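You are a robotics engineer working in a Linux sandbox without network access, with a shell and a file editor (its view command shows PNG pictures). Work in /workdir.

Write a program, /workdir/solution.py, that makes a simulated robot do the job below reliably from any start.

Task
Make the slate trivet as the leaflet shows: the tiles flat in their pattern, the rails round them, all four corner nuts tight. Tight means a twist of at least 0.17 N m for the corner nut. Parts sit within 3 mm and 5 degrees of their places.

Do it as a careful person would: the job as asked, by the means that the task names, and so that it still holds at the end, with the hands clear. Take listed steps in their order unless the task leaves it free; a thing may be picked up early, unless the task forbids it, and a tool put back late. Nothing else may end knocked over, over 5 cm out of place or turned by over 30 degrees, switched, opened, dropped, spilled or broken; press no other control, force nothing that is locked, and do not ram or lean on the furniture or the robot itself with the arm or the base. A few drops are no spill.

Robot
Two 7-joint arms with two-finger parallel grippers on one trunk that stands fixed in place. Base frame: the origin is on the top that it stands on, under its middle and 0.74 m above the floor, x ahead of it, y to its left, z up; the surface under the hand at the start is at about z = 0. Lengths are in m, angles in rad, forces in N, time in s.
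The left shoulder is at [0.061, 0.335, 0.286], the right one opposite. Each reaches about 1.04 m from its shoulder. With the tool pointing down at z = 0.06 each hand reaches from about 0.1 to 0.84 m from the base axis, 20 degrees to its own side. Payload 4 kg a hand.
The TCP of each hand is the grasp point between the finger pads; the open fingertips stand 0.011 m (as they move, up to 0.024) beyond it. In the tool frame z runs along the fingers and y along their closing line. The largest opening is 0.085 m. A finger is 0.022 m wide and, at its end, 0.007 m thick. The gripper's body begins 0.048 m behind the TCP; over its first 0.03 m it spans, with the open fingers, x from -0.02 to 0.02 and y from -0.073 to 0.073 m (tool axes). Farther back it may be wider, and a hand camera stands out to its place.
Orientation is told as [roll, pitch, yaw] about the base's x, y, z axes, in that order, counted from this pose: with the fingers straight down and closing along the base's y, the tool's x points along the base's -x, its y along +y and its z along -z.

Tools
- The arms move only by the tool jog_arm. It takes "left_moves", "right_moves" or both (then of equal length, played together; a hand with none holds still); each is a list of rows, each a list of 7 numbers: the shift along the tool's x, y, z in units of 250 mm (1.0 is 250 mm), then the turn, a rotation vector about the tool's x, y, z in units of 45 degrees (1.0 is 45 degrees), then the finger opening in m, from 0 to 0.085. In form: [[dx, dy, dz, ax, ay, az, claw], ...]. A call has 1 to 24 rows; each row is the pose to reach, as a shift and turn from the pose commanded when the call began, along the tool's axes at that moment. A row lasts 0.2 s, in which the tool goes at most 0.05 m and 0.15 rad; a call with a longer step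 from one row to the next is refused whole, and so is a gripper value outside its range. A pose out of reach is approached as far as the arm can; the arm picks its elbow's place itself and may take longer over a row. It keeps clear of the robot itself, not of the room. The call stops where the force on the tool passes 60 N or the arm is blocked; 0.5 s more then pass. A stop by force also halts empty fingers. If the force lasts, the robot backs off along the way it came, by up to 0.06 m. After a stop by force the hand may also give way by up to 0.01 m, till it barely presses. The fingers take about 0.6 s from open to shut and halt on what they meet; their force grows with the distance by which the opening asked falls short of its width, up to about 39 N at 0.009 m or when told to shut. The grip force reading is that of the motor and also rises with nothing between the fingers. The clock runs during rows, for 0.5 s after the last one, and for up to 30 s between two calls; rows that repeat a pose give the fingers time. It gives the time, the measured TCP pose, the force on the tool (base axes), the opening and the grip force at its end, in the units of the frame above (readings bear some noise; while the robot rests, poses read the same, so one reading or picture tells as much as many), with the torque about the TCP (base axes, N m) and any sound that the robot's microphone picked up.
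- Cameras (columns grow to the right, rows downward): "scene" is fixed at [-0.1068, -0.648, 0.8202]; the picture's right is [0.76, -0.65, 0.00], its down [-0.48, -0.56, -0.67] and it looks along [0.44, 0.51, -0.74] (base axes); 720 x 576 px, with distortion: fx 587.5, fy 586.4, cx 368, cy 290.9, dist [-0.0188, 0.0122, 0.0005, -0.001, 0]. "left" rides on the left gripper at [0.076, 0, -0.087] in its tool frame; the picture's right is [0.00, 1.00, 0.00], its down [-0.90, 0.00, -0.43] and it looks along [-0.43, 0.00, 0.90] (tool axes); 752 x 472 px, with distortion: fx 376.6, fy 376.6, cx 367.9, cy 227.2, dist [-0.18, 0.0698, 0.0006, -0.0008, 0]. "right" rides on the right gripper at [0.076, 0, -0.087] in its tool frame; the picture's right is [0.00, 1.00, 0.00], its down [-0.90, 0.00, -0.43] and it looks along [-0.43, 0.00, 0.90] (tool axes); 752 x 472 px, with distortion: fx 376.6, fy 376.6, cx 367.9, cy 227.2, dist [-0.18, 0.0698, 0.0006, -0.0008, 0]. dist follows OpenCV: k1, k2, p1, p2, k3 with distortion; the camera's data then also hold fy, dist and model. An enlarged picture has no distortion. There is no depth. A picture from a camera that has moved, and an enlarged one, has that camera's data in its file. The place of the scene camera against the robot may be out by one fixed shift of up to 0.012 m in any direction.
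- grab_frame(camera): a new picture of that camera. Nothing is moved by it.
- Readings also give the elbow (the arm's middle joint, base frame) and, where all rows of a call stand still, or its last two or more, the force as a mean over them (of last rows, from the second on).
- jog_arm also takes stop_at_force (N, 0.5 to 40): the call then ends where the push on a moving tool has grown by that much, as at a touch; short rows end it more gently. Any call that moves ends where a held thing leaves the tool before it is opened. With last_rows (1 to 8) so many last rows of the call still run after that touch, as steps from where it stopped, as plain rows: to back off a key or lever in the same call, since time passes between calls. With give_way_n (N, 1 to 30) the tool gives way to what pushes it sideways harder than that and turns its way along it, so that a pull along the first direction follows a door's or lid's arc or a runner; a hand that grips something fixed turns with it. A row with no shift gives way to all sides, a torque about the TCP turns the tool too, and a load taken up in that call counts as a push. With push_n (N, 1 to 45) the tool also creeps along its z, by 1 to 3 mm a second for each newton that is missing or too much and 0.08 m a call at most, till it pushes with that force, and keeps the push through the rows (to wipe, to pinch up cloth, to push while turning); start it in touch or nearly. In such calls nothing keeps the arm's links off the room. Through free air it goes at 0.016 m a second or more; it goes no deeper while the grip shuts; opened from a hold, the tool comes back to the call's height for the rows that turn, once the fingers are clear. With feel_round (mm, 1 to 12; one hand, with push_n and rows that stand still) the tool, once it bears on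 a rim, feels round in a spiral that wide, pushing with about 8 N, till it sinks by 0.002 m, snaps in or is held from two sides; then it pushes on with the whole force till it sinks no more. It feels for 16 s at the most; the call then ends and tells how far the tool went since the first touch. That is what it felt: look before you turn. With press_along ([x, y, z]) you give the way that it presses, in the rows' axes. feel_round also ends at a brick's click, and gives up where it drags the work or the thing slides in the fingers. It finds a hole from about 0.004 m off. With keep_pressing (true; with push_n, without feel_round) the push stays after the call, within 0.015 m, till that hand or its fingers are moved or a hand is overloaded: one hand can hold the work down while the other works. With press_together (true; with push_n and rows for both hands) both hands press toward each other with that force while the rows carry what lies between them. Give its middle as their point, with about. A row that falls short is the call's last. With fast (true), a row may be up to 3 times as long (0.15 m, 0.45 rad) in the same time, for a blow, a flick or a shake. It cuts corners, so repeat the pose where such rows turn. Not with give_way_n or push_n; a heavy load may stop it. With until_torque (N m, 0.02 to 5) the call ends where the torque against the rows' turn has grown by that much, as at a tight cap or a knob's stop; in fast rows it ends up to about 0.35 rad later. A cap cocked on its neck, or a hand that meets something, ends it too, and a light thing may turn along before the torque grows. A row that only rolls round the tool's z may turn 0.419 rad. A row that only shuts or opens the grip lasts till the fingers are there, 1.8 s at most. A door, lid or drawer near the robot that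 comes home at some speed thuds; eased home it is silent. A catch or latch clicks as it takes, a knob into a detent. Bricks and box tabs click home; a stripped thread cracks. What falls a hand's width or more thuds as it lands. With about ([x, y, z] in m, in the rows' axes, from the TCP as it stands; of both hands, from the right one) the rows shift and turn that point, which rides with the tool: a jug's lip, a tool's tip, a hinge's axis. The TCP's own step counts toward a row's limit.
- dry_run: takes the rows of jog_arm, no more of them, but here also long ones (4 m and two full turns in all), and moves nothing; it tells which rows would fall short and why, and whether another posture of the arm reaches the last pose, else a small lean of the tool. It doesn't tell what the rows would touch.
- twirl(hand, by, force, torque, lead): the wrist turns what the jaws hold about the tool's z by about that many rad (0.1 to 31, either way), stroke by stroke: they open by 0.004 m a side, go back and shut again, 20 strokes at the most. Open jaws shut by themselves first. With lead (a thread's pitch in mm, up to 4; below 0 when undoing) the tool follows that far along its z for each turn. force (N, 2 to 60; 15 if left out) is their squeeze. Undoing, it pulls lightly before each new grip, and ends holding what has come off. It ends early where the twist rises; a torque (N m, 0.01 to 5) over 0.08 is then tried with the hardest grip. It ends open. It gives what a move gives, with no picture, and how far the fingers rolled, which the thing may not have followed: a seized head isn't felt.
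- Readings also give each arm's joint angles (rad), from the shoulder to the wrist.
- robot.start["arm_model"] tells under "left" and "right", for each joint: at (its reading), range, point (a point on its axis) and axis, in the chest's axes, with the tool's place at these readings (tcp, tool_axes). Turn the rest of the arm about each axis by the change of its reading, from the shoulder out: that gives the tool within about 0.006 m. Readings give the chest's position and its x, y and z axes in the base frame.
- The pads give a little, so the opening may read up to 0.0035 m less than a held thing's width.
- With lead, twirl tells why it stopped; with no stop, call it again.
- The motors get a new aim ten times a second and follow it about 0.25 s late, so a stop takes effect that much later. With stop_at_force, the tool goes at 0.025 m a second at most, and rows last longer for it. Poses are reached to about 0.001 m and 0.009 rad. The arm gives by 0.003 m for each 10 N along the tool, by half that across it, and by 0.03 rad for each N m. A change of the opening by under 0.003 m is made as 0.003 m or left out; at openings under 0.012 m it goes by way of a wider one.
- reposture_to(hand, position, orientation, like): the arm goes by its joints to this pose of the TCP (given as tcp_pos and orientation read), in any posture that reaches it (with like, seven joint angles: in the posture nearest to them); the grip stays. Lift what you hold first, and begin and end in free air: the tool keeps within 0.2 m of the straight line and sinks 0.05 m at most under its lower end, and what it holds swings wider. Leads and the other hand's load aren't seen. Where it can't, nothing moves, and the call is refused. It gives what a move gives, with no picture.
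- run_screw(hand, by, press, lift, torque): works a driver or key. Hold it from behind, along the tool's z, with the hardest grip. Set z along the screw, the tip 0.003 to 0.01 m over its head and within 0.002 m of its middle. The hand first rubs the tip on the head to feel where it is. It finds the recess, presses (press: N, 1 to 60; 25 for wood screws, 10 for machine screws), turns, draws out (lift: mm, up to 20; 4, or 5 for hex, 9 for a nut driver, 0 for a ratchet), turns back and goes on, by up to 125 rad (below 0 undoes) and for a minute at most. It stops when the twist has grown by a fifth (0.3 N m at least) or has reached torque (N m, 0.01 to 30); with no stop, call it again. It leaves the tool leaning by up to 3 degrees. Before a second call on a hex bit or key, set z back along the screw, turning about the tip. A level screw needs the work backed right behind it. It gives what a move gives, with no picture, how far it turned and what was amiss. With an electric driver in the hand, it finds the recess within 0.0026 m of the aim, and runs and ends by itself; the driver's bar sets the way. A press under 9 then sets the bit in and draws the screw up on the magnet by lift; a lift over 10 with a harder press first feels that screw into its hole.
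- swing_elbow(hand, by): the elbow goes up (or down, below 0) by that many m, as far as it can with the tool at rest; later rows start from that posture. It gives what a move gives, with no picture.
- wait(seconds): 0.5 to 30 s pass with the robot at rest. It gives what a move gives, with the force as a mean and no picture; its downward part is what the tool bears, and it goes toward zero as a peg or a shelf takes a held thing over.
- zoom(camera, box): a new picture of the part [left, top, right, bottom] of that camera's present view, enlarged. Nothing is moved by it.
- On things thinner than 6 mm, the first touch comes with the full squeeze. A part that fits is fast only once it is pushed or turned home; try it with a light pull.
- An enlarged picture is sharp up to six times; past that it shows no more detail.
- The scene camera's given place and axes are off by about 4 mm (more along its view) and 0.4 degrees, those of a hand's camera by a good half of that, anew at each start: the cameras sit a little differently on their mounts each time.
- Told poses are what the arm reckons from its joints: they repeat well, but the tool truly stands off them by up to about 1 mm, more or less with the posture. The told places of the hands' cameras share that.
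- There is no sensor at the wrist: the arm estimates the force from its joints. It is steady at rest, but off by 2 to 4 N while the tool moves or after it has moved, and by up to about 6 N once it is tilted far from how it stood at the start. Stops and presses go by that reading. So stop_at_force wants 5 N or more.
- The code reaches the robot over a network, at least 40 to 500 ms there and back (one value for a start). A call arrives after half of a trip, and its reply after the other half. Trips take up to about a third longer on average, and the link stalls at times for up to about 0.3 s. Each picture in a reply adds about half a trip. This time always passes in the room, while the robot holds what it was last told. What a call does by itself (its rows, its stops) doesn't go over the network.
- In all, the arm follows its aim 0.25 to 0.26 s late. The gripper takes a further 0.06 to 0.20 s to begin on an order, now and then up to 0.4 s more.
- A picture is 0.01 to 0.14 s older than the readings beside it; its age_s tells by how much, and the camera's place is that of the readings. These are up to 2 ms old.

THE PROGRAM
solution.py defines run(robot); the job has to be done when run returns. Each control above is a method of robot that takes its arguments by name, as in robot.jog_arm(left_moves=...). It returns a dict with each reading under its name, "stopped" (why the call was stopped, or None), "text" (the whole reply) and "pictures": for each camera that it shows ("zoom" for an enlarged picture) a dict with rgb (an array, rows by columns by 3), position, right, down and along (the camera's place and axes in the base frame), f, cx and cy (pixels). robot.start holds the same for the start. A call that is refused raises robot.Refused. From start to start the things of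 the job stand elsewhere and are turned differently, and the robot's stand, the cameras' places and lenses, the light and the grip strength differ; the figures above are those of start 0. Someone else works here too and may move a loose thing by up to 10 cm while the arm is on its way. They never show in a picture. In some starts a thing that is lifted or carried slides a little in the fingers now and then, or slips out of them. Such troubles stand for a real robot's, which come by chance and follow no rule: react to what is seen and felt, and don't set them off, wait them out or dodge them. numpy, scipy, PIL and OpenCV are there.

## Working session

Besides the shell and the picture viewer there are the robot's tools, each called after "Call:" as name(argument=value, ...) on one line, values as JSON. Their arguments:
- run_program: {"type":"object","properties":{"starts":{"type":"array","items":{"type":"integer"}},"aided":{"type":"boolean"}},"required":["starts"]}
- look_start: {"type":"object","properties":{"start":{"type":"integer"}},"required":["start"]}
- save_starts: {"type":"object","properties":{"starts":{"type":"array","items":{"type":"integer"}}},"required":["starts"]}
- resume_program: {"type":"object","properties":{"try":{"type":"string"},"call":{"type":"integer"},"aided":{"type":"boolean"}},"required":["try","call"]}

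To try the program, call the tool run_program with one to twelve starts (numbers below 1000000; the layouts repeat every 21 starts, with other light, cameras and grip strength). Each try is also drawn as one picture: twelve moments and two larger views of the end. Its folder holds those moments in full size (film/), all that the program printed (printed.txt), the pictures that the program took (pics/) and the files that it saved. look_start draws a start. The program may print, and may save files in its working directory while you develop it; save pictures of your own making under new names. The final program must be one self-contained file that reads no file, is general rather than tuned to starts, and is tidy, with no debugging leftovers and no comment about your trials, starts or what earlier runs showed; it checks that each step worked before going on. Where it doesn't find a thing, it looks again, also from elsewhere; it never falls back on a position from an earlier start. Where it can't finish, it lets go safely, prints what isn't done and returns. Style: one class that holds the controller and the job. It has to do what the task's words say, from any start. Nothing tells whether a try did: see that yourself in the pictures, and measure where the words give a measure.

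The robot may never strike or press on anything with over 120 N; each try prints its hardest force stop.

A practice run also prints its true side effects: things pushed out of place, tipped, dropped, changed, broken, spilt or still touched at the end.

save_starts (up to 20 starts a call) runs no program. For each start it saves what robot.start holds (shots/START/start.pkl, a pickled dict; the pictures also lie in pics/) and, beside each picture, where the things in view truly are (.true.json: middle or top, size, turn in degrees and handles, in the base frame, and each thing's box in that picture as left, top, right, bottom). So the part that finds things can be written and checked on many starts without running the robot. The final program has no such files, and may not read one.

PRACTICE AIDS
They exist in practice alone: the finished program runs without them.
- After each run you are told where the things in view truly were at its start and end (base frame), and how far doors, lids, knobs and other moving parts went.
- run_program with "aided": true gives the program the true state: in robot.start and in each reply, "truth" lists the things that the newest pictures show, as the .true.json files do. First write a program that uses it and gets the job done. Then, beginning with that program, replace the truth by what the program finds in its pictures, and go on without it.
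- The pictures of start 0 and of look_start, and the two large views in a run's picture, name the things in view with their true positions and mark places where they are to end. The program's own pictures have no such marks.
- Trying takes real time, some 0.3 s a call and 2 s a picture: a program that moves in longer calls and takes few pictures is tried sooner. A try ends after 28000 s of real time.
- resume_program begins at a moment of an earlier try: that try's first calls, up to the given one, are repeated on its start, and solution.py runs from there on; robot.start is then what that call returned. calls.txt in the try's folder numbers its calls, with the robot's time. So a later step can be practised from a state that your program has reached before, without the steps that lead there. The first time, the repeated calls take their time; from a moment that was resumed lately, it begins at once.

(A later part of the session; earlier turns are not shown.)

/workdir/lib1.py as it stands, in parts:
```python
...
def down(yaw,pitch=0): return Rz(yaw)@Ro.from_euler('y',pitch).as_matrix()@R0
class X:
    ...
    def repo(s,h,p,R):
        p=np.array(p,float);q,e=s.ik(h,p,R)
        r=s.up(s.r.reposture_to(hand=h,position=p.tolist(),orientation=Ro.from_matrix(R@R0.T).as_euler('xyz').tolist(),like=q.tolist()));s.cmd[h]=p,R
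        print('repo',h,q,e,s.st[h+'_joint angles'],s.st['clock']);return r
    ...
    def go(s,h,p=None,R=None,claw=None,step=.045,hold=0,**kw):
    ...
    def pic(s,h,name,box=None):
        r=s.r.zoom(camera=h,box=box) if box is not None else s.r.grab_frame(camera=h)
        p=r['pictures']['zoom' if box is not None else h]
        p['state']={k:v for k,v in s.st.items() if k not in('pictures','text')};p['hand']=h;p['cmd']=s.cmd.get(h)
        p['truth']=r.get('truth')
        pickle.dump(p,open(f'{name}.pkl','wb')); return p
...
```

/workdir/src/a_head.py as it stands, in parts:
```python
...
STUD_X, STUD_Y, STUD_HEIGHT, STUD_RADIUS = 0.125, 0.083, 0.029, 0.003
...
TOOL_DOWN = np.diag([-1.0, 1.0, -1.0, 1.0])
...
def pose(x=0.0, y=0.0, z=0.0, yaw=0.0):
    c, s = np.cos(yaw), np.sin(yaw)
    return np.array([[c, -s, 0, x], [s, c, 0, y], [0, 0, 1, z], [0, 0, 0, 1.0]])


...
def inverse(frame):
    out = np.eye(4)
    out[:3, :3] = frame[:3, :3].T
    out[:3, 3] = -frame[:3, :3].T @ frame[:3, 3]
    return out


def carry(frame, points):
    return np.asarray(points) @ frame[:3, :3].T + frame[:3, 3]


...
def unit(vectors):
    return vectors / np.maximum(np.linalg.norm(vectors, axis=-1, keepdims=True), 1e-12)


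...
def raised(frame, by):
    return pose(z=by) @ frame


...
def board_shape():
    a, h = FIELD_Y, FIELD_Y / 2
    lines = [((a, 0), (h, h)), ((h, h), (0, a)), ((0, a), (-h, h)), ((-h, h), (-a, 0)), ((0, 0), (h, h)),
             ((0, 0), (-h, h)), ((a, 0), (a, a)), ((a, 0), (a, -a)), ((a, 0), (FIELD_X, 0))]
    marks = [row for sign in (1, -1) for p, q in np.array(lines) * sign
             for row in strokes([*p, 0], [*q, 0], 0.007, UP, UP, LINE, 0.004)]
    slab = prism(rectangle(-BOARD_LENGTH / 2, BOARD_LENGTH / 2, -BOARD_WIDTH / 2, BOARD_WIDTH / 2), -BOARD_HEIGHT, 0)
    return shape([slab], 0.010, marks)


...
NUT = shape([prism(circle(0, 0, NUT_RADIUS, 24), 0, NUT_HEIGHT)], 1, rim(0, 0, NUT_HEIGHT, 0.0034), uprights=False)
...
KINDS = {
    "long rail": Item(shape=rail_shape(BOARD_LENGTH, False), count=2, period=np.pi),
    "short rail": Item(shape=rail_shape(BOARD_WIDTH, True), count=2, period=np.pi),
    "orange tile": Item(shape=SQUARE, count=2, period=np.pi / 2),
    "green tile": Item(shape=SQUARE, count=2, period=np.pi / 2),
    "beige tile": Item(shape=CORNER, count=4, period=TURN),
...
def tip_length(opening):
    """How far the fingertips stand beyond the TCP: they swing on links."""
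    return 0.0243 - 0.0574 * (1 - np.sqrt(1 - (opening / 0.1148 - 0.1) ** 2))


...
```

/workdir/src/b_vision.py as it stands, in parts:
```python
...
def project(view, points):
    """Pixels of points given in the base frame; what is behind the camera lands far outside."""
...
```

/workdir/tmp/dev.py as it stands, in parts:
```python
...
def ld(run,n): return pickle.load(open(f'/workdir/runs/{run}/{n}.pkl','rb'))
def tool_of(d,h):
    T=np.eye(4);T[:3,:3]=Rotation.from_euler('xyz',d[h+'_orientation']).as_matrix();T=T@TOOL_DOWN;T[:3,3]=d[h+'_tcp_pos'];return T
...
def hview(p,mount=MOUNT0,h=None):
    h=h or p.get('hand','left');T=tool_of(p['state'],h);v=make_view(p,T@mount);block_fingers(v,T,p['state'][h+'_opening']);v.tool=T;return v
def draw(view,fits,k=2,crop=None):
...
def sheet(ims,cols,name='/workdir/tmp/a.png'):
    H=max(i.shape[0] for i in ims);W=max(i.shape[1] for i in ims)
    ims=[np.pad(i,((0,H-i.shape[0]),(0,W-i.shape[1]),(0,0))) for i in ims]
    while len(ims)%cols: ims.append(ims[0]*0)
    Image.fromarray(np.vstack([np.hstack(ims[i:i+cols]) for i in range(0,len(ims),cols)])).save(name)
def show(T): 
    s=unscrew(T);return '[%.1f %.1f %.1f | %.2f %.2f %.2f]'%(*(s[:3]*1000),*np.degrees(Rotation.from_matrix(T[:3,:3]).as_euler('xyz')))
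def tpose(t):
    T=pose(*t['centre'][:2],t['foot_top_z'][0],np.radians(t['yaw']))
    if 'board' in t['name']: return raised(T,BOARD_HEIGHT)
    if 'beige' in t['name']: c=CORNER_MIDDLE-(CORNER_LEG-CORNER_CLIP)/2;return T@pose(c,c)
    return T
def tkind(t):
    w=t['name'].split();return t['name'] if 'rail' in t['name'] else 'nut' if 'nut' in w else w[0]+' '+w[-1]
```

```bash
cd /workdir; ls shots/1 shots/1/pics; python -c "
import json
for t in json.load(open('shots/1/pics/000_scene.true.json')) if isinstance(json.load(open('shots/1/pics/000_scene.true.json')),list) else json.load(open('shots/1/pics/000_scene.true.json')).get('things'): print(t)
"; cat solution.py | tail -30; cat runs/008_start1/printed.txt | tail -40
```

```text
shots/1:
pics
start.pkl

shots/1/pics:
000_left.json
000_left.png
000_left.true.json
000_right.json
000_right.png
000_right.true.json
000_scene.json
000_scene.png
000_scene.true.json
{'name': 'trivet board', 'centre': [0.445, -0.001, 0.025], 'size': [0.276, 0.192, 0.049], 'yaw': -93.0, 'tilt': 0, 'foot_top_z': [0.0, 0.049], 'box': [319, 246, 513, 362]}
{'name': 'long rail', 'centre': [0.132, -0.043, 0.008], 'size': [0.276, 0.026, 0.016], 'yaw': 107.0, 'tilt': 0, 'foot_top_z': [0.0, 0.016], 'box': [617, 297, 642, 355]}
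{'name': 'short rail', 'centre': [0.458, 0.197, 0.008], 'size': [0.192, 0.026, 0.016], 'yaw': 4.0, 'tilt': 0, 'foot_top_z': [0.0, 0.016], 'box': [283, 338, 426, 381]}
{'name': 'long rail', 'centre': [0.251, -0.008, 0.008], 'size': [0.276, 0.026, 0.016], 'yaw': -103.0, 'tilt': 0, 'foot_top_z': [0.0, 0.016], 'box': [490, 298, 599, 374]}
{'name': 'short rail', 'centre': [0.44, -0.193, 0.008], 'size': [0.192, 0.026, 0.016], 'yaw': 2.0, 'tilt': 0, 'foot_top_z': [0.0, 0.016], 'box': [414, 251, 524, 278]}
{'name': 'orange square tile', 'centre': [0.566, 0.316, 0.006], 'size': [0.048, 0.048, 0.012], 'yaw': 34.0, 'tilt': 0, 'foot_top_z': [0.0, 0.012], 'box': [209, 370, 251, 400]}
{'name': 'orange square tile', 'centre': [0.574, -0.269, 0.006], 'size': [0.048, 0.048, 0.012], 'yaw': 38.0, 'tilt': 0, 'foot_top_z': [0.0, 0.012], 'box': [399, 234, 430, 250]}
{'name': 'green square tile', 'centre': [0.208, -0.466, 0.006], 'size': [0.048, 0.048, 0.012], 'yaw': 180.0, 'tilt': 0, 'foot_top_z': [0.0, 0.012], 'box': [616, 232, 646, 248]}
{'name': 'green square tile', 'centre': [0.68, 0.398, 0.006], 'size': [0.048, 0.048, 0.012], 'yaw': -173.0, 'tilt': 0, 'foot_top_z': [0.0, 0.012], 'box': [83, 377, 143, 412]}
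{'name': 'beige corner tile', 'centre': [0.391, 0.307, 0.006], 'size': [0.064, 0.064, 0.012], 'yaw': -93.0, 'tilt': 0, 'foot_top_z': [0.0, 0.012], 'box': [322, 406, 397, 441]}
{'name': 'beige corner tile', 'centre': [0.408, -0.263, 0.006], 'size': [0.064, 0.064, 0.012], 'yaw': -100.0, 'tilt': 0, 'foot_top_z': [0.0, 0.012], 'box': [473, 252, 522, 265]}
{'name': 'beige corner tile', 'centre': [0.528, -0.388, 0.006], 'size': [0.064, 0.064, 0.012], 'yaw': 157.0, 'tilt': 0, 'foot_top_z': [0.0, 0.012], 'box': [438, 218, 462, 237]}
{'name': 'beige corner tile', 'centre': [0.271, 0.343, 0.006], 'size': [0.064, 0.064, 0.012], 'yaw': -114.0, 'tilt': 0, 'foot_top_z': [0.0, 0.012], 'box': [402, 454, 490, 493]}
{'name': 'black end tile', 'centre': [0.171, -0.318, 0.006], 'size': [0.041, 0.069, 0.012], 'yaw': -11.0, 'tilt': 0, 'foot_top_z': [0.0, 0.012], 'box': [621, 257, 651, 280]}
{'name': 'grey end tile', 'centre': [0.206, 0.229, 0.006], 'size': [0.041, 0.069, 0.012], 'yaw': -155.0, 'tilt': 0, 'foot_top_z': [0.0, 0.012], 'box': [514, 402, 562, 445]}
{'name': 'grey end tile', 'centre': [0.459, 0.511, 0.006], 'size': [0.041, 0.069, 0.012], 'yaw': -56.0, 'tilt': 0, 'foot_top_z': [0.0, 0.012], 'box': [158, 483, 235, 526]}
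            n+=1
        return s.rows(h,ps[1:]+[ps[-1]]*hold,**kw)
    def err(s,h):
        p,R=s.cmd[h];p0,Ra=s.pose(h); return np.round((p0-p)*1000,1),np.round(Ro.from_matrix(Ra@R.T).as_rotvec()*1000,1)
    def pic(s,h,name,box=None):
        r=s.r.zoom(camera=h,box=box) if box is not None else s.r.grab_frame(camera=h)
        p=r['pictures']['zoom' if box is not None else h]
        p['state']={k:v for k,v in s.st.items() if k not in('pictures','text')};p['hand']=h;p['cmd']=s.cmd.get(h)
        p['truth']=r.get('truth')
        pickle.dump(p,open(f'{name}.pkl','wb')); return p
    def show(s,h,tag=''):
        t=s.st; print(tag,'t',t['clock'],t[h+'_tcp_pos'],*s.err(h),'F',t[h+'_ft_force'],'T',t[h+'_torque'],'open',t[h+'_opening'],t[h+'_grip_force'],'q',t[h+'_joint angles'],t['stopped'] or '')
def run(robot):
    x=X(robot); t0=time.time();h='left'
    x.repo('left',[.33,.13,.2],down(-np.pi/2))
    # right camera looks level along +y
    Rr=Rz(np.pi/2)@Ro.from_euler('y',-1.1).as_matrix()@R0
    x.repo('right',[.33,-.12,.22],Rr)
    x.go(h,R=down(-np.pi/2+.001),claw=.085);x.pic('right','s85');x.pic('right','s85z',[250,130,490,280])
    x.go(h,claw=.048,hold=2);x.pic('right','s48z',[250,130,490,280]);x.pic('left','l48')
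    x.go(h,claw=.026,hold=2);x.pic('right','s26z',[250,130,490,280]);x.pic('left','l26')
    x.go(h,R=down(0));x.pic('right','t26');x.pic('right','t26z',[250,130,490,280])
    x.go('right',[.33,-.3,.3],down(np.pi/2))
    for name,xy,z0 in(('table',[.33,.13],0),('board',[.44,.05],.022)):
        for c in (.085,.064,.048,.026,.014):
            x.go(h,[*xy,z0+.032],down(1.2),claw=c,hold=1);x.show(h,name)
            x.go(h,[*xy,z0+.005],step=.002,stop_at_force=6);x.show(h,'  touch %s'%c)
            x.go(h,x.cmd[h][0]+[0,0,-.002]);x.show(h,'  more')
        x.go(h,[*xy,.09])
    print(time.time()-t0)
table t 43.7 [0.3353, 0.1276, 0.0366] [0. 0. 0.] [0. 0. 0.] F [7.0, 2.9, 10.0] T [-0.57, -0.06, -0.05] open 0.0669 5.0 q [0.445, 0.59, -0.253, 2.208, 0.407, 0.37, 0.904] 
  RESYNC stopped in row 3 (left hand): the force on the tool changed by as much as was asked; the commanded pose now lies on the row's line, as far along as the tool got [ 4.9 -2.3 31.8] [-2.9 -7.5 -2. ] ["left joints allow a turn about the tool's z of: [2.967, -5.585]", "stopped in row 3 (left hand): the force on the tool changed by as much as was asked; the commanded pose now lies on the row's line, as far along as the tool got"]
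  touch 0.064 t 45.0 [0.3349, 0.1277, 0.0368] [0. 0. 0.] [0. 0. 0.] F [1.1, 1.4, 3.9] T [-0.28, 0.17, 0.04] open 0.0648 0.5 q [0.456, 0.585, -0.243, 2.218, 0.414, 0.354, 0.894] stopped in row 3 (left hand): the force on the tool changed by as much as was asked; the commanded pose now lies on the row's line, as far along as the tool got
  more t 45.7 [0.3356, 0.1274, 0.0363] [ 0.7 -0.3  1.5] [-1.4 -3.7  2. ] F [1.4, 2.4, 5.6] T [-0.31, 0.16, 0.0] open 0.0653 1.5 q [0.459, 0.585, -0.239, 2.22, 0.417, 0.349, 0.892] 
  RESYNC None [ 6.3 -3.1  7.8] [-12.  -25.4   1. ] ["left joints allow a turn about the tool's z of: [2.967, -5.585]"]
table t 47.2 [0.3363, 0.1269, 0.0398] [0. 0. 0.] [0. 0. 0.] F [5.8, 1.3, 19.2] T [-0.43, -0.42, -0.03] open 0.0512 6.4 q [0.447, 0.578, -0.253, 2.213, 0.41, 0.365, 0.901] 
  RESYNC stopped in row 3 (left hand): the force on the tool changed by as much as was asked; the commanded pose now lies on the row's line, as far along as the tool got [ 6.2 -3.  35.3] [-2.2 -5.6  0. ] ["left joints allow a turn about the tool's z of: [2.967, -5.585]", "stopped in row 3 (left hand): the force on the tool changed by as much as was asked; the commanded pose now lies on the row's line, as far along as the tool got"]
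  touch 0.048 t 48.4 [0.3362, 0.127, 0.0403] [0. 0. 0.] [0. 0. 0.] F [0.0, 2.1, 4.0] T [-0.29, -0.04, -0.06] open 0.0488 0.3 q [0.454, 0.574, -0.246, 2.218, 0.414, 0.36, 0.894] stopped in row 3 (left hand): the force on the tool changed by as much as was asked; the commanded pose now lies on the row's line, as far along as the tool got
  more t 49.2 [0.3367, 0.1268, 0.0399] [ 0.5 -0.2  1.6] [-1.1 -2.8  0. ] F [-0.1, 2.1, 6.4] T [-0.29, -0.19, -0.04] open 0.0488 1.3 q [0.456, 0.574, -0.244, 2.22, 0.417, 0.354, 0.89] 
  RESYNC None [ 8.  -5.  11.1] [-13.4 -34.5   3. ] ["left joints allow a turn about the tool's z of: [2.967, -5.585]"]
table t 50.2 [0.338, 0.125, 0.0431] [0. 0. 0.] [0. 0. 0.] F [7.9, 0.2, 22.7] T [-0.44, -0.31, -0.16] open 0.0288 5.3 q [0.45, 0.569, -0.253, 2.211, 0.41, 0.37, 0.894] 
  RESYNC stopped in row 1 (left hand): the force on the tool changed by as much as was asked; the commanded pose now lies on the row's line, as far along as the tool got [ 8.1 -4.9 38.3] [-0.4 -0.9 -1. ] ["left joints allow a turn about the tool's z of: [2.967, -5.585]", "stopped in row 1 (left hand): the force on the tool changed by as much as was asked; the commanded pose now lies on the row's line, as far along as the tool got"]
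  touch 0.026 t 50.9 [0.3381, 0.1251, 0.0433] [0. 0. 0.] [0. 0. 0.] F [-1.0, 1.7, 0.7] T [-0.38, 0.02, -0.18] open 0.0259 0.1 q [0.454, 0.567, -0.25, 2.213, 0.414, 0.368, 0.89] stopped in row 1 (left hand): the force on the tool changed by as much as was asked; the commanded pose now lies on the row's line, as far along as the tool got
  more t 51.7 [0.3383, 0.125, 0.0433] [ 0.2 -0.1  2. ] [ 0.  0. -0.] F [-2.1, 2.0, 4.8] T [-0.37, -0.06, -0.13] open 0.0259 0.4 q [0.454, 0.567, -0.25, 2.211, 0.414, 0.367, 0.89] 
  RESYNC None [ 9.9 -5.8 11.5] [-13.7 -35.4   2. ] ["left joints allow a turn about the tool's z of: [2.967, -5.585]"]
table t 52.6 [0.3399, 0.1242, 0.0435] [0. 0. 0.] [0. 0. 0.] F [7.4, 0.3, 22.6] T [-0.53, -0.99, -0.17] open 0.0168 6.7 q [0.45, 0.569, -0.253, 2.206, 0.414, 0.372, 0.892] 
  RESYNC stopped in row 3 (left hand): the force on the tool changed by as much as was asked; the commanded pose now lies on the row's line, as far along as the tool got [ 9.6 -5.8 38.4] [ 1.2 -8.  -2. ] ["left joints allow a turn about the tool's z of: [2.967, -5.585]", "stopped in row 3 (left hand): the force on the tool changed by as much as was asked; the commanded pose now lies on the row's line, as far along as the tool got"]
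  touch 0.014 t 53.8 [0.3396, 0.1242, 0.0434] [0. 0. 0.] [0. 0. 0.] F [-1.8, 2.6, 1.0] T [-0.54, -0.08, -0.02] open 0.0243 0.0 q [0.463, 0.565, -0.243, 2.213, 0.421, 0.363, 0.883] stopped in row 3 (left hand): the force on the tool changed by as much as was asked; the commanded pose now lies on the row's line, as far along as the tool got
  more t 54.6 [0.3402, 0.124, 0.0436] [ 0.6 -0.2  2.2] [ 0.9 -0.4 -0. ] F [-2.7, 3.6, 4.8] T [-0.57, -0.17, 0.01] open 0.0141 0.0 q [0.466, 0.565, -0.241, 2.211, 0.422, 0.363, 0.88] 
board t 57.1 [0.4403, 0.0502, 0.0539] [ 0.3  0.2 -0.1] [-3.9  3.7  1. ] F [-0.9, 2.8, 0.4] T [-0.54, 0.14, -0.13] open 0.0851 0.0 q [0.407, 0.742, -0.344, 1.738, 0.344, 0.723, 1.014] 
  RESYNC stopped in row 14 (left hand): the force on the tool changed by as much as was asked; the commanded pose now lies on the row's line, as far along as the tool got [0.4 0.3 3.8] [-4.7  1.8  1. ] ["left joints allow a turn about the tool's z of: [2.618, -5.236]", "stopped in row 14 (left hand): the force on the tool changed by as much as was asked; the commanded pose now lies on the row's line, as far along as the tool got"]
  touch 0.085 t 60.7 [0.4404, 0.0503, 0.0308] [0. 0. 0.] [0. 0. 0.] F [1.2, 3.5, 0.5] T [-0.66, 0.4, 0.0] open 0.0851 0.0 q [0.419, 0.782, -0.325, 1.752, 0.363, 0.665, 0.997] stopped in row 14 (left hand): the force on the tool changed by as much as was asked; the commanded pose now lies on the row's line, as far along as the tool got
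  more t 61.4 [0.4404, 0.0503, 0.0308] [0. 0. 2.] [-0.  0.  2.] F [0.1, 4.1, 4.4] T [-0.58, 0.38, 0.02] open 0.0851 0.3 q [0.419, 0.782, -0.323, 1.752, 0.365, 0.665, 0.995] 
board t 62.4 [0.4392, 0.0503, 0.0544] [-0.8  0.3  0.4] [-3.7  1.4  3. ] F [-0.1, -0.3, -1.8] T [-0.11, 0.15, -0.16] open 0.064 0.1 q [0.408, 0.738, -0.344, 1.742, 0.347, 0.721, 1.007] 
  RESYNC stopped in row 10 (left hand): the force on the tool changed by as much as was asked; the commanded pose now lies on the row's line, as far along as the tool got [ 0.  -0.2 10.9] [-1.9  0.7  1. ] ["left joints allow a turn about the tool's z of: [2.618, -5.236]", "stopped in row 10 (left hand): the force on the tool changed by as much as was asked; the commanded pose now lies on the row's line, as far along as the tool got"]
  touch 0.064 t 65.0 [0.44, 0.0498, 0.0379] [0. 0. 0.] [0. 0. 0.] F [-0.5, 1.1, 1.7] T [-0.25, 0.11, 0.07] open 0.064 0.2 q [0.419, 0.77, -0.33, 1.747, 0.361, 0.684, 0.995] stopped in row 10 (left hand): the force on the tool changed by as much as was asked; the commanded pose now lies on the row's line, as far along as the tool got
  more t 65.8 [0.4403, 0.0496, 0.0377] [ 0.3 -0.2  1.8] [-0.  0.  0.] F [-0.9, 1.5, 5.7] T [-0.23, 0.1, 0.09] open 0.0643 0.3 q [0.419, 0.77, -0.33, 1.747, 0.361, 0.684, 0.995] 
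board t 67.3 [0.4391, 0.0502, 0.0538] [-0.9  0.2 -0.2] [1.8 4.7 3. ] F [0.0, 2.3, -1.6] T [-0.47, 0.19, -0.09] open 0.0483 0.1 q [0.41, 0.742, -0.346, 1.738, 0.349, 0.728, 1.004] 
  RESYNC stopped in row 9 (left hand): the force on the tool changed by as much as was asked; the commanded pose now lies on the row's line, as far along as the tool got [ 0.  -0.1 14.2] [1.4 3.7 1. ] ["left joints allow a turn about the tool's z of: [2.618, -5.236]", "stopped in row 9 (left hand): the force on the tool changed by as much as was asked; the commanded pose now lies on the row's line, as far along as the tool got"]
  touch 0.048 t 69.6 [0.44, 0.0499, 0.0412] [0. 0. 0.] [0. 0. 0.] F [-0.8, 1.7, 1.3] T [-0.39, -0.06, -0.03] open 0.0483 0.5 q [0.417, 0.764, -0.335, 1.744, 0.361, 0.698, 0.995] stopped in row 9 (left hand): the force on the tool changed by as much as was asked; the commanded pose now lies on the row's line, as far along as the tool got
  more t 70.4 [0.4402, 0.0498, 0.0411] [ 0.2 -0.1  1.9] [-1.4 -3.7 -0. ] F [-0.8, 1.5, 4.6] T [-0.47, -0.11, -0.01] open 0.0483 0.3 q [0.417, 0.764, -0.333, 1.745, 0.361, 0.693, 0.995] 
board t 71.9 [0.4392, 0.0505, 0.0539] [-0.8  0.5 -0.1] [-1.4 -9.1  1. ] F [0.1, 1.9, -0.5] T [-0.37, 0.15, -0.02] open 0.0256 0.0 q [0.414, 0.735, -0.34, 1.752, 0.358, 0.709, 0.995] 
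  RESYNC stopped in row 8 (left hand): the force on the tool changed by as much as was asked; the commanded pose now lies on the row's line, as far along as the tool got [-0.4  0.4 17.1] [-1.4 -9.1  1. ] ["left joints allow a turn about the tool's z of: [2.618, -5.236]", "stopped in row 8 (left hand): the force on the tool changed by as much as was asked; the commanded pose now lies on the row's line, as far along as the tool got"]
  touch 0.026 t 74.1 [0.4396, 0.0504, 0.0441] [0. 0. 0.] [0. 0. 0.] F [1.0, 2.1, 0.2] T [-0.44, 0.33, 0.03] open 0.0259 0.1 q [0.419, 0.754, -0.333, 1.756, 0.367, 0.686, 0.988] stopped in row 8 (left hand): the force on the tool changed by as much as was asked; the commanded pose now lies on the row's line, as far along as the tool got
  more t 74.8 [0.4398, 0.0503, 0.044] [ 0.2 -0.1  1.9] [ 0.  0. -0.] F [0.7, 2.3, 4.1] T [-0.4, 0.4, 0.01] open 0.0259 0.1 q [0.419, 0.754, -0.332, 1.756, 0.367, 0.686, 0.988] 
board t 75.8 [0.44, 0.0502, 0.0537] [ 0.   0.2 -0.3] [1.1 2.8 2. ] F [0.7, 1.5, 0.5] T [-0.3, 0.23, -0.16] open 0.0141 0.0 q [0.408, 0.744, -0.347, 1.735, 0.353, 0.73, 1.002] 
  RESYNC stopped in row 8 (left hand): the force on the tool changed by as much as was asked; the commanded pose now lies on the row's line, as far along as the tool got [ 0.4 -0.2 17.3] [1.4 3.7 1. ] ["left joints allow a turn about the tool's z of: [2.618, -5.236]", "stopped in row 8 (left hand): the force on the tool changed by as much as was asked; the commanded pose now lies on the row's line, as far along as the tool got"]
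  touch 0.014 t 78.0 [0.4404, 0.0498, 0.0443] [0. 0. 0.] [0. 0. 0.] F [0.6, 0.8, 3.4] T [-0.23, 0.38, -0.1] open 0.0141 0.1 q [0.414, 0.761, -0.34, 1.74, 0.361, 0.707, 0.995] stopped in row 8 (left hand): the force on the tool changed by as much as was asked; the commanded pose now lies on the row's line, as far along as the tool got
  more t 78.7 [0.4407, 0.0496, 0.0442] [ 0.3 -0.2  1.9] [-0.7 -1.9  0. ] F [0.7, 1.2, 4.3] T [-0.28, 0.45, -0.11] open 0.0141 0.1 q [0.414, 0.761, -0.339, 1.74, 0.361, 0.705, 0.995] 
56.42231559753418
```

View /workdir/shots/1/pics/000_scene.png

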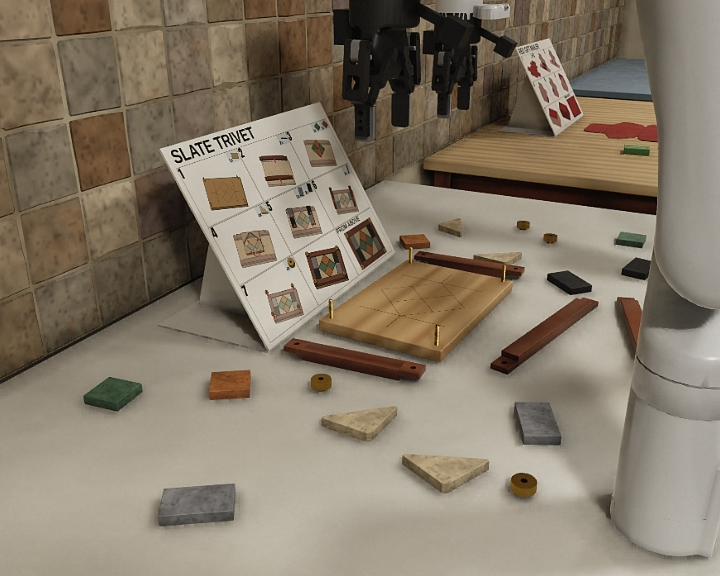

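```bash
cd /workdir; cat > tmp/t2.py <<'EOF'
exec(open('tmp/dev.py').read())
M=pickle.load(open('tmp/mount1.pkl','rb'))
truth=json.load(open('shots/1/pics/000_scene.true.json'))
truth=truth if isinstance(truth,list) else truth['things']
V=[hview(ld('007_start1',f'c{k}'),M['left' if k<10 else 'right']) for k in range(20)]
print([np.round(v.tool[:3,3],2).tolist() for v in V])
for t in truth+[dict(name='nut',centre=[.467,.268],yaw=0,foot_top_z=[0])]:
    m=BOARD if 'board' in t['name'] else KINDS[tkind(t)].shape
    T=tpose(t);obs=[]
    for v in V:
        r=fit(v,m,T,[.002,.002,0.0,0,0,.02])
        if r.seen>10 and r.share>.5: obs.append((v,r))
    if len(obs)<3: continue
    def f(x,split=False):
        out=[]
        for v,r in obs:
            k=r.good&r.outline&(r.edges[:,13]!=RIM);e=r.edges[k];P=e[:,:3].copy()
            ed=e[:,13]==EDGE
            top=(e[:,9]>.5)&ed;bot=(e[:,9]<-.5)&ed;up=ed&~top&~bot
            P[top]+=e[top,10:13]*x[3]+UP*x[4];P[bot]+=e[bot,10:13]*x[5]+UP*x[6];P[up]+=unit(e[up,10:13]+e[up,7:10])*x[7]
            X=carry(T@pose(x[0],x[1],0,x[2]),P)
            out.append(((project(v,X)-r.pixels[k])*r.normals[k]).sum(1)*np.linalg.norm(X-v.frame[:3,3],axis=1)/v.focal[0]*1000)
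        return np.r_[np.concatenate(out),x[3:]*100]
    s=least_squares(f,np.zeros(8),x_scale=.001,loss='soft_l1',f_scale=.2)
    print(t['name'],len(obs),'xy yaw',s.x[:3]*1000,'top grow,z',s.x[3:5]*1000,'bottom grow,z',s.x[5:7]*1000,'upright',s.x[7]*1000,np.std(s.fun),np.round([r.share for v,r in obs],2))
EOF
python tmp/t2.py; python - <<'EOF'
exec(open('/workdir/tmp/dev.py').read())
ims=[ld('004_start1',n)['rgb'] for n in ('rz','tz','oz','gz')]
sheet([np.array(i) for i in ims],2)
EOF
```

```text
[[0.45, 0.0, 0.2], [0.44, -0.0, 0.14], [0.42, 0.05, 0.1], [0.38, -0.0, 0.14], [0.34, -0.0, 0.18], [0.39, -0.03, 0.14], [0.42, -0.05, 0.1], [0.44, -0.0, 0.14], [0.46, -0.0, 0.08], [0.46, -0.0, 0.22], [0.44, -0.0, 0.2], [0.45, -0.0, 0.14], [0.42, 0.05, 0.1], [0.38, -0.0, 0.14], [0.34, -0.0, 0.18], [0.38, -0.03, 0.14], [0.42, -0.05, 0.1], [0.45, -0.0, 0.14], [0.47, -0.0, 0.08], [0.47, -0.0, 0.22]]
trivet board 20 xy yaw [-0.4746  0.1051  0.0048] top grow,z [-0.2437 -0.4182] bottom grow,z [-0.2803  7.1253] upright -0.47042783802827925 0.18123125314704364 [0.87 0.71 0.8  0.75 0.77 0.64 0.63 0.76 0.77 0.88 0.9  0.83 0.78 0.84 0.78 0.64 0.65 0.78 0.77 0.8 ]
long rail 7 xy yaw [-0.0269 -0.0326  0.3083] top grow,z [ 0.1738 -0.6036] bottom grow,z [-0.3808  0.1126] upright -0.20436952923513282 0.42050600676649824 [0.69 0.98 1.   0.94 0.61 1.   0.8 ]
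short rail 12 xy yaw [-0.4938  0.3018 -2.8779] top grow,z [-0.632   0.3793] bottom grow,z [-0.4948  0.5627] upright -0.5382680170858208 0.4123339289222668 [1.   0.64 0.77 0.9  0.69 0.97 0.81 0.6  0.55 0.74 0.76 0.52]
long rail 14 xy yaw [-0.0609  0.1789 -2.1248] top grow,z [ 0.4813 -1.2984] bottom grow,z [-0.2526  0.0602] upright -0.22391888342980337 0.33925198406704443 [0.72 0.69 0.65 0.81 0.84 0.59 0.74 0.93 0.65 0.63 0.68 0.54 0.8  0.82]
short rail 13 xy yaw [-0.1398  0.426   7.0537] top grow,z [-0.0722 -1.0549] bottom grow,z [0.3147 0.8406] upright -0.21979623597165468 0.4415989170739386 [0.74 0.64 0.7  0.67 0.82 1.   0.54 0.52 0.82 0.72 0.54 0.58 0.73]
beige corner tile 3 xy yaw [  3.4979  -0.6467 -14.7462] top grow,z [-0.4899  2.1159] bottom grow,z [-1.036   2.1206] upright -0.6908677889212769 0.45788571297401826 [1.   0.93 1.  ]
beige corner tile 7 xy yaw [ 0.7696  0.5161 -4.6215] top grow,z [ 0.2078 -1.7785] bottom grow,z [ 0.1435 -1.4991] upright 0.45015840134594753 0.549780484395146 [1.   0.82 1.   0.89 0.82 1.   0.73]
grey end tile 6 xy yaw [ 0.2123 -0.5099 -0.3216] top grow,z [ 0.0463 -0.2497] bottom grow,z [-0.0719  0.4183] upright -0.2744504619822867 0.33389875841954425 [0.72 1.   1.   0.84 0.71 1.  ]
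```

View /workdir/tmp/a.png

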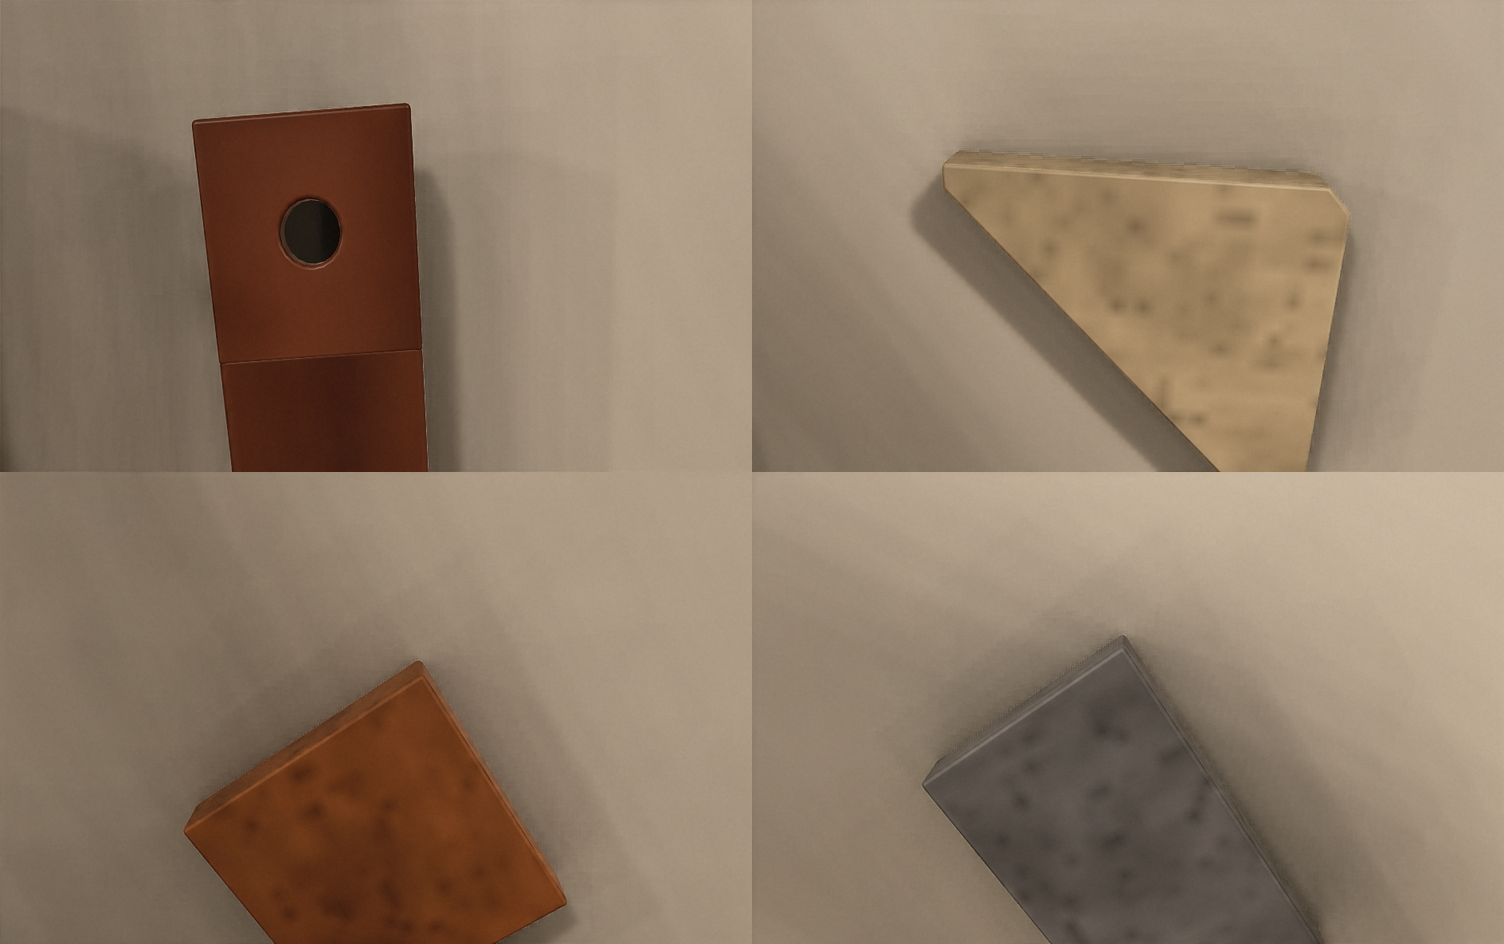

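```bash
cd /workdir; sed -i 's/-BOARD_HEIGHT, 0)/-0.013, 0)/' src/a_head.py
cat > lib2.py <<'EOF'
exec(open('/workdir/lib1.py').read())
exec(open('/workdir/tmp/dev.py').read())
M=pickle.load(open('/workdir/tmp/mount1.pkl','rb'))
B=pose(.4445,-.0009,.02,np.radians(-93))
TR=json.load(open('/workdir/shots/1/pics/000_scene.true.json'));TR=TR if isinstance(TR,list) else TR['things']
class Y(X):
    def T(s,h): return tool_of(s.st,h)
    def to(s,h,T,**kw): return s.go(h,T[:3,3],T[:3,:3],**kw)
    def view(s,h,name,box=None):
        p=s.pic(h,name,box);return hview(p,M[h],h)
    def find(s,h,name,model,guess,slack=(.004,.004,0,0,0,.05),blockers=()):
        v=s.view(h,name);r=fit(v,model,guess,slack,blockers)
        print('find',name,show(r.frame),'d',show(inverse(guess)@r.frame),round(r.share,2),r.seen,r.doubt*1000)
        Image.fromarray(draw(v,[r],2)).save(name+'.png');return r.frame
    def text(s,r): print('   ',[l for l in r['text'].split('\n') if not l.startswith(('left_','right_','chest','clock','left joints','right joints'))])
def grip(x,y,tip,opening,yaw): return pose(x,y,tip+tip_length(opening),yaw)@TOOL_DOWN
EOF
cat > solution.py <<'EOF'
exec(open('/workdir/lib2.py').read())
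def rail(x,h,kind,guess,target,off,tip,name,hover=.06):
    m=KINDS[kind].shape
    G=grip(off,0,tip,.026,0) if off<=0 else grip(off,0,tip,.026,np.pi)
    x.to(h,raised(guess@G,.10),claw=.05)
    P=x.find(h,name+'a',m,guess)
    x.to(h,raised(P@G,.025));x.to(h,P@G,step=.015);x.show(h,'at')
    x.go(h,claw=0.0);x.show(h,'grip')
    x.to(h,raised(P@G,.08));x.show(h,'up')
    Q=x.find(h,name+'b',m,x.T(h)@inverse(G),(.003,.002,.002,.02,.03,.02));H=inverse(x.T(h))@Q
    x.to(h,raised(target,.06)@G);x.to(h,raised(target,.034)@G);x.show(h,'hover')
    Q=x.find(h,name+'c',m,x.T(h)@H,(.003,.002,.002,.02,.03,.02));print('off target',show(inverse(target)@Q))
    H=inverse(x.T(h))@Q;x.view(h,name+'z',[250,0,490,150])
    G2=G.copy();G2[:2,3]=inverse(H)[:2,3]
    x.to(h,raised(target,.033)@G2);x.show(h,'hover2')
    x.to(h,raised(target,.002 if 'long' in kind else .005)@G2,step=.005,stop_at_force=8);x.show(h,'down')
    x.view(h,name+'d')
    x.go(h,claw=.036);x.show(h,'open');x.to(h,raised(target,.1)@G)
    x.find(h,name+'e',m,target,(.002,.002,.002,0,0,.01))
def run(robot):
    x=Y(robot);h='left'
    x.repo('right',[.25,-.4,.25],down(np.pi/2))
    x.repo(h,[.30,.2,.15],down(1.5))
    x.to(h,grip(.3,.2,.008,.048,1.5),claw=.048);x.to(h,grip(.3,.2,-.004,.048,1.5),step=.002,stop_at_force=6);x.show(h,'table');print(tip_length(.048))
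    x.to(h,grip(.3,.2,.1,.048,1.5))
    rail(x,h,'long rail',tpose(TR[3]),B@pose(0,STUD_Y),-.05,.005,'r1')
    rail(x,h,'short rail',tpose(TR[2]),B@pose(-STUD_X,0,0,np.pi/2),.01,.008,'r2')
    N=pose(.467,.268,0,1.5);G=grip(0,0,.002,.026,0)
    x.to(h,raised(N@G,.05),claw=.05);N=x.find(h,'n1',NUT,N,(.004,.004,0,0,0,0));x.view(h,'n1z',[280,120,470,240])
    x.to(h,N@G,step=.015);x.go(h,claw=0.);x.show(h,'grip');x.to(h,raised(N@G,.08));x.view(h,'n2z',[280,220,470,340])
    Q=x.find(h,'n2',NUT,x.T(h)@inverse(G),(.002,.001,.002,0,0,0));print(show(inverse(x.T(h)@inverse(G))@Q))
    S=B@pose(-STUD_X,STUD_Y,STUD_HEIGHT,np.pi)
    x.to(h,raised(S@G,.04));x.view(h,'n3z',[280,190,470,310]);x.to(h,raised(S@G,.004));x.show(h,'over');x.view(h,'n4z',[280,220,470,340])
    x.to(h,raised(S@G,-.008),step=.002,stop_at_force=6);x.show(h,'touch');x.view(h,'n5z',[280,220,470,340])
EOF
```

```text
(no output)
```

Call:
run_program(starts=[1])

```text
start 1: the program ran to its end; ended at 74 s after 53 calls; force stops 0; side effects: trivet nut1 is still touched; picture: runs/009_start1/film.png
truly, at the start (base frame, m): trivet board middle [0.445, -0.001, 0.025], turned -93.0 degrees; long rail middle [0.132, -0.043, 0.008], turned 107.0 degrees; short rail middle [0.458, 0.197, 0.008], turned 4.0 degrees; long rail middle [0.251, -0.008, 0.008], turned -103.0 degrees; short rail middle [0.44, -0.193, 0.008], turned 2.0 degrees; orange square tile middle [0.566, 0.316, 0.006], turned 34.0 degrees; orange square tile middle [0.574, -0.269, 0.006], turned 38.0 degrees; green square tile middle [0.208, -0.466, 0.006], turned 180.0 degrees; green square tile middle [0.68, 0.398, 0.006], turned -173.0 degrees; beige corner tile middle [0.391, 0.307, 0.006], turned -93.0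 degrees; beige corner tile middle [0.408, -0.263, 0.006], turned -100.0 degrees; beige corner tile middle [0.528, -0.388, 0.006], turned 157.0 degrees; beige corner tile middle [0.271, 0.343, 0.006], turned -114.0 degrees; black end tile middle [0.171, -0.318, 0.006], turned -11.0 degrees; grey end tile middle [0.206, 0.229, 0.006], turned -155.0 degrees; grey end tile middle [0.459, 0.511, 0.006], turned -56.0 degrees
truly, at the end (base frame, m): trivet board middle [0.445, -0.001, 0.025], turned -93.0 degrees; long rail middle [0.132, -0.043, 0.008], turned 107.0 degrees; short rail middle [0.451, 0.124, 0.028], turned -3.0 degrees; long rail middle [0.528, -0.004, 0.028], turned -93.0 degrees; short rail middle [0.44, -0.193, 0.008], turned 2.0 degrees; orange square tile middle [0.566, 0.316, 0.006], turned 34.0 degrees; orange square tile middle [0.574, -0.269, 0.006], turned 38.0 degrees; green square tile middle [0.208, -0.466, 0.006], turned 180.0 degrees; green square tile middle [0.68, 0.398, 0.006], turned -173.0 degrees; beige corner tile middle [0.391, 0.307, 0.006], turned -93.0 degrees; beige corner tile middle [0.408, -0.263, 0.006], turned -100.0 degrees; beige corner tile middle [0.528, -0.388, 0.006], turned 157.0 degrees; beige corner tile middle [0.271, 0.343, 0.006], turned -114.0 degrees; black end tile middle [0.171, -0.318, 0.006], turned -11.0 degrees; grey end tile middle [0.206, 0.229, 0.006], turned -155.0 degrees; grey end tile middle [0.459, 0.511, 0.006], turned -56.0 degrees
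8  2.3137]
hover t 51.5 [0.461, 0.1238, 0.0856] [-0.   0.4 -0.2] [ 5.  -0.2  8.8] F [-1.0, 0.7, -0.3] T [-0.08, 0.14, 0.1] open 0.0259 21.3 q [0.63, 0.618, 0.229, 1.805, -0.19, 0.742, -0.257] 
find r2c [451.0 124.6 52.6 | 0.27 -0.24 -2.56] d [0.1 -0.0 -0.1 | -0.04 -0.34 -0.02] 0.94 33 [ 0.2265  0.3043  0.9708 19.1545 14.1287  2.4958]
off target [-0.0 0.7 32.6 | 0.27 -0.24 0.44]
hover2 t 53.2 [0.461, 0.1239, 0.0844] [-0.1  0.7 -0.4] [ 5.  -0.2  8.8] F [0.0, 0.7, 0.1] T [-0.15, 0.31, 0.04] open 0.0259 21.7 q [0.63, 0.62, 0.229, 1.806, -0.19, 0.74, -0.257] 
down t 55.0 [0.4612, 0.124, 0.0561] [ 0.1  0.8 -0.7] [ 5.  -0.2  8.8] F [-1.5, 2.1, -0.6] T [-0.36, -0.19, -0.01] open 0.0259 21.8 q [0.618, 0.672, 0.211, 1.827, -0.206, 0.665, -0.243] 
open t 56.1 [0.4612, 0.124, 0.0563] [ 0.1  0.8 -0.5] [ 5.  -0.2  8.8] F [-1.9, 2.1, -0.1] T [-0.37, -0.19, -0.02] open 0.036 0.1 q [0.618, 0.672, 0.211, 1.827, -0.206, 0.667, -0.243] 
find r2e [451.7 124.3 19.9 | -0.00 -0.00 -2.54] d [0.7 0.4 -0.1 | -0.00 -0.00 0.46] 0.94 84 [0.1581 0.0696 0.3406 0.0001 0.0001 1.1862]
find n1 [465.9 265.9 -0.0 | -0.00 0.00 85.94] d [-2.2 1.0 -0.0 | -0.00 0.00 -0.00] 0.69 36 [0.1514 0.133  0.0001 0.0001 0.0001 0.0001]
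grip t 66.0 [0.4654, 0.2665, 0.0262] [-0.5  0.6  0.4] [ 1.9 -2.1  6. ] F [-1.2, 1.6, 1.7] T [-0.37, -0.11, 0.09] open 0.0232 21.9 q [0.052, 0.686, -0.145, 1.976, 0.199, 0.492, 1.295] 
find n2 [465.1 266.6 78.3 | -0.11 -0.11 86.29] d [0.5 -0.1 -1.2 | 0.00 0.00 -0.00] 0.72 25 [0.8359 0.1136 0.9961 0.0001 0.0001 0.0001]
[0.5 -0.1 -1.2 | 0.00 0.00 -0.00]
over t 71.5 [0.5337, 0.1209, 0.0792] [-0.2  1.3  0.4] [-2.1 -2.9  3.6] F [-0.1, 2.7, 0.1] T [-0.51, 0.06, 0.0] open 0.0232 21.2 q [0.311, 0.745, -0.169, 1.56, 0.152, 0.845, 1.084] 
  RESYNC stopped in row 6 (left hand): the force on the tool changed by as much as was asked; the commanded pose now lies on the row's line, as far along as the tool got [0.3 1.7 1.3] [-0.1 -1.   3.6] ["left joints allow a turn about the tool's z of: [2.618, -5.061]", "stopped in row 6 (left hand): the force on the tool changed by as much as was asked; the commanded pose now lies on the row's line, as far along as the tool got"]
touch t 73.4 [0.5342, 0.1213, 0.0681] [0. 0. 0.] [0. 0. 0.] F [1.4, 2.5, -3.0] T [-0.48, 0.25, -0.1] open 0.0232 21.7 q [0.312, 0.764, -0.166, 1.564, 0.157, 0.824, 1.08] stopped in row 6 (left hand): the force on the tool changed by as much as was asked; the commanded pose now lies on the row's line, as far along as the tool got
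```

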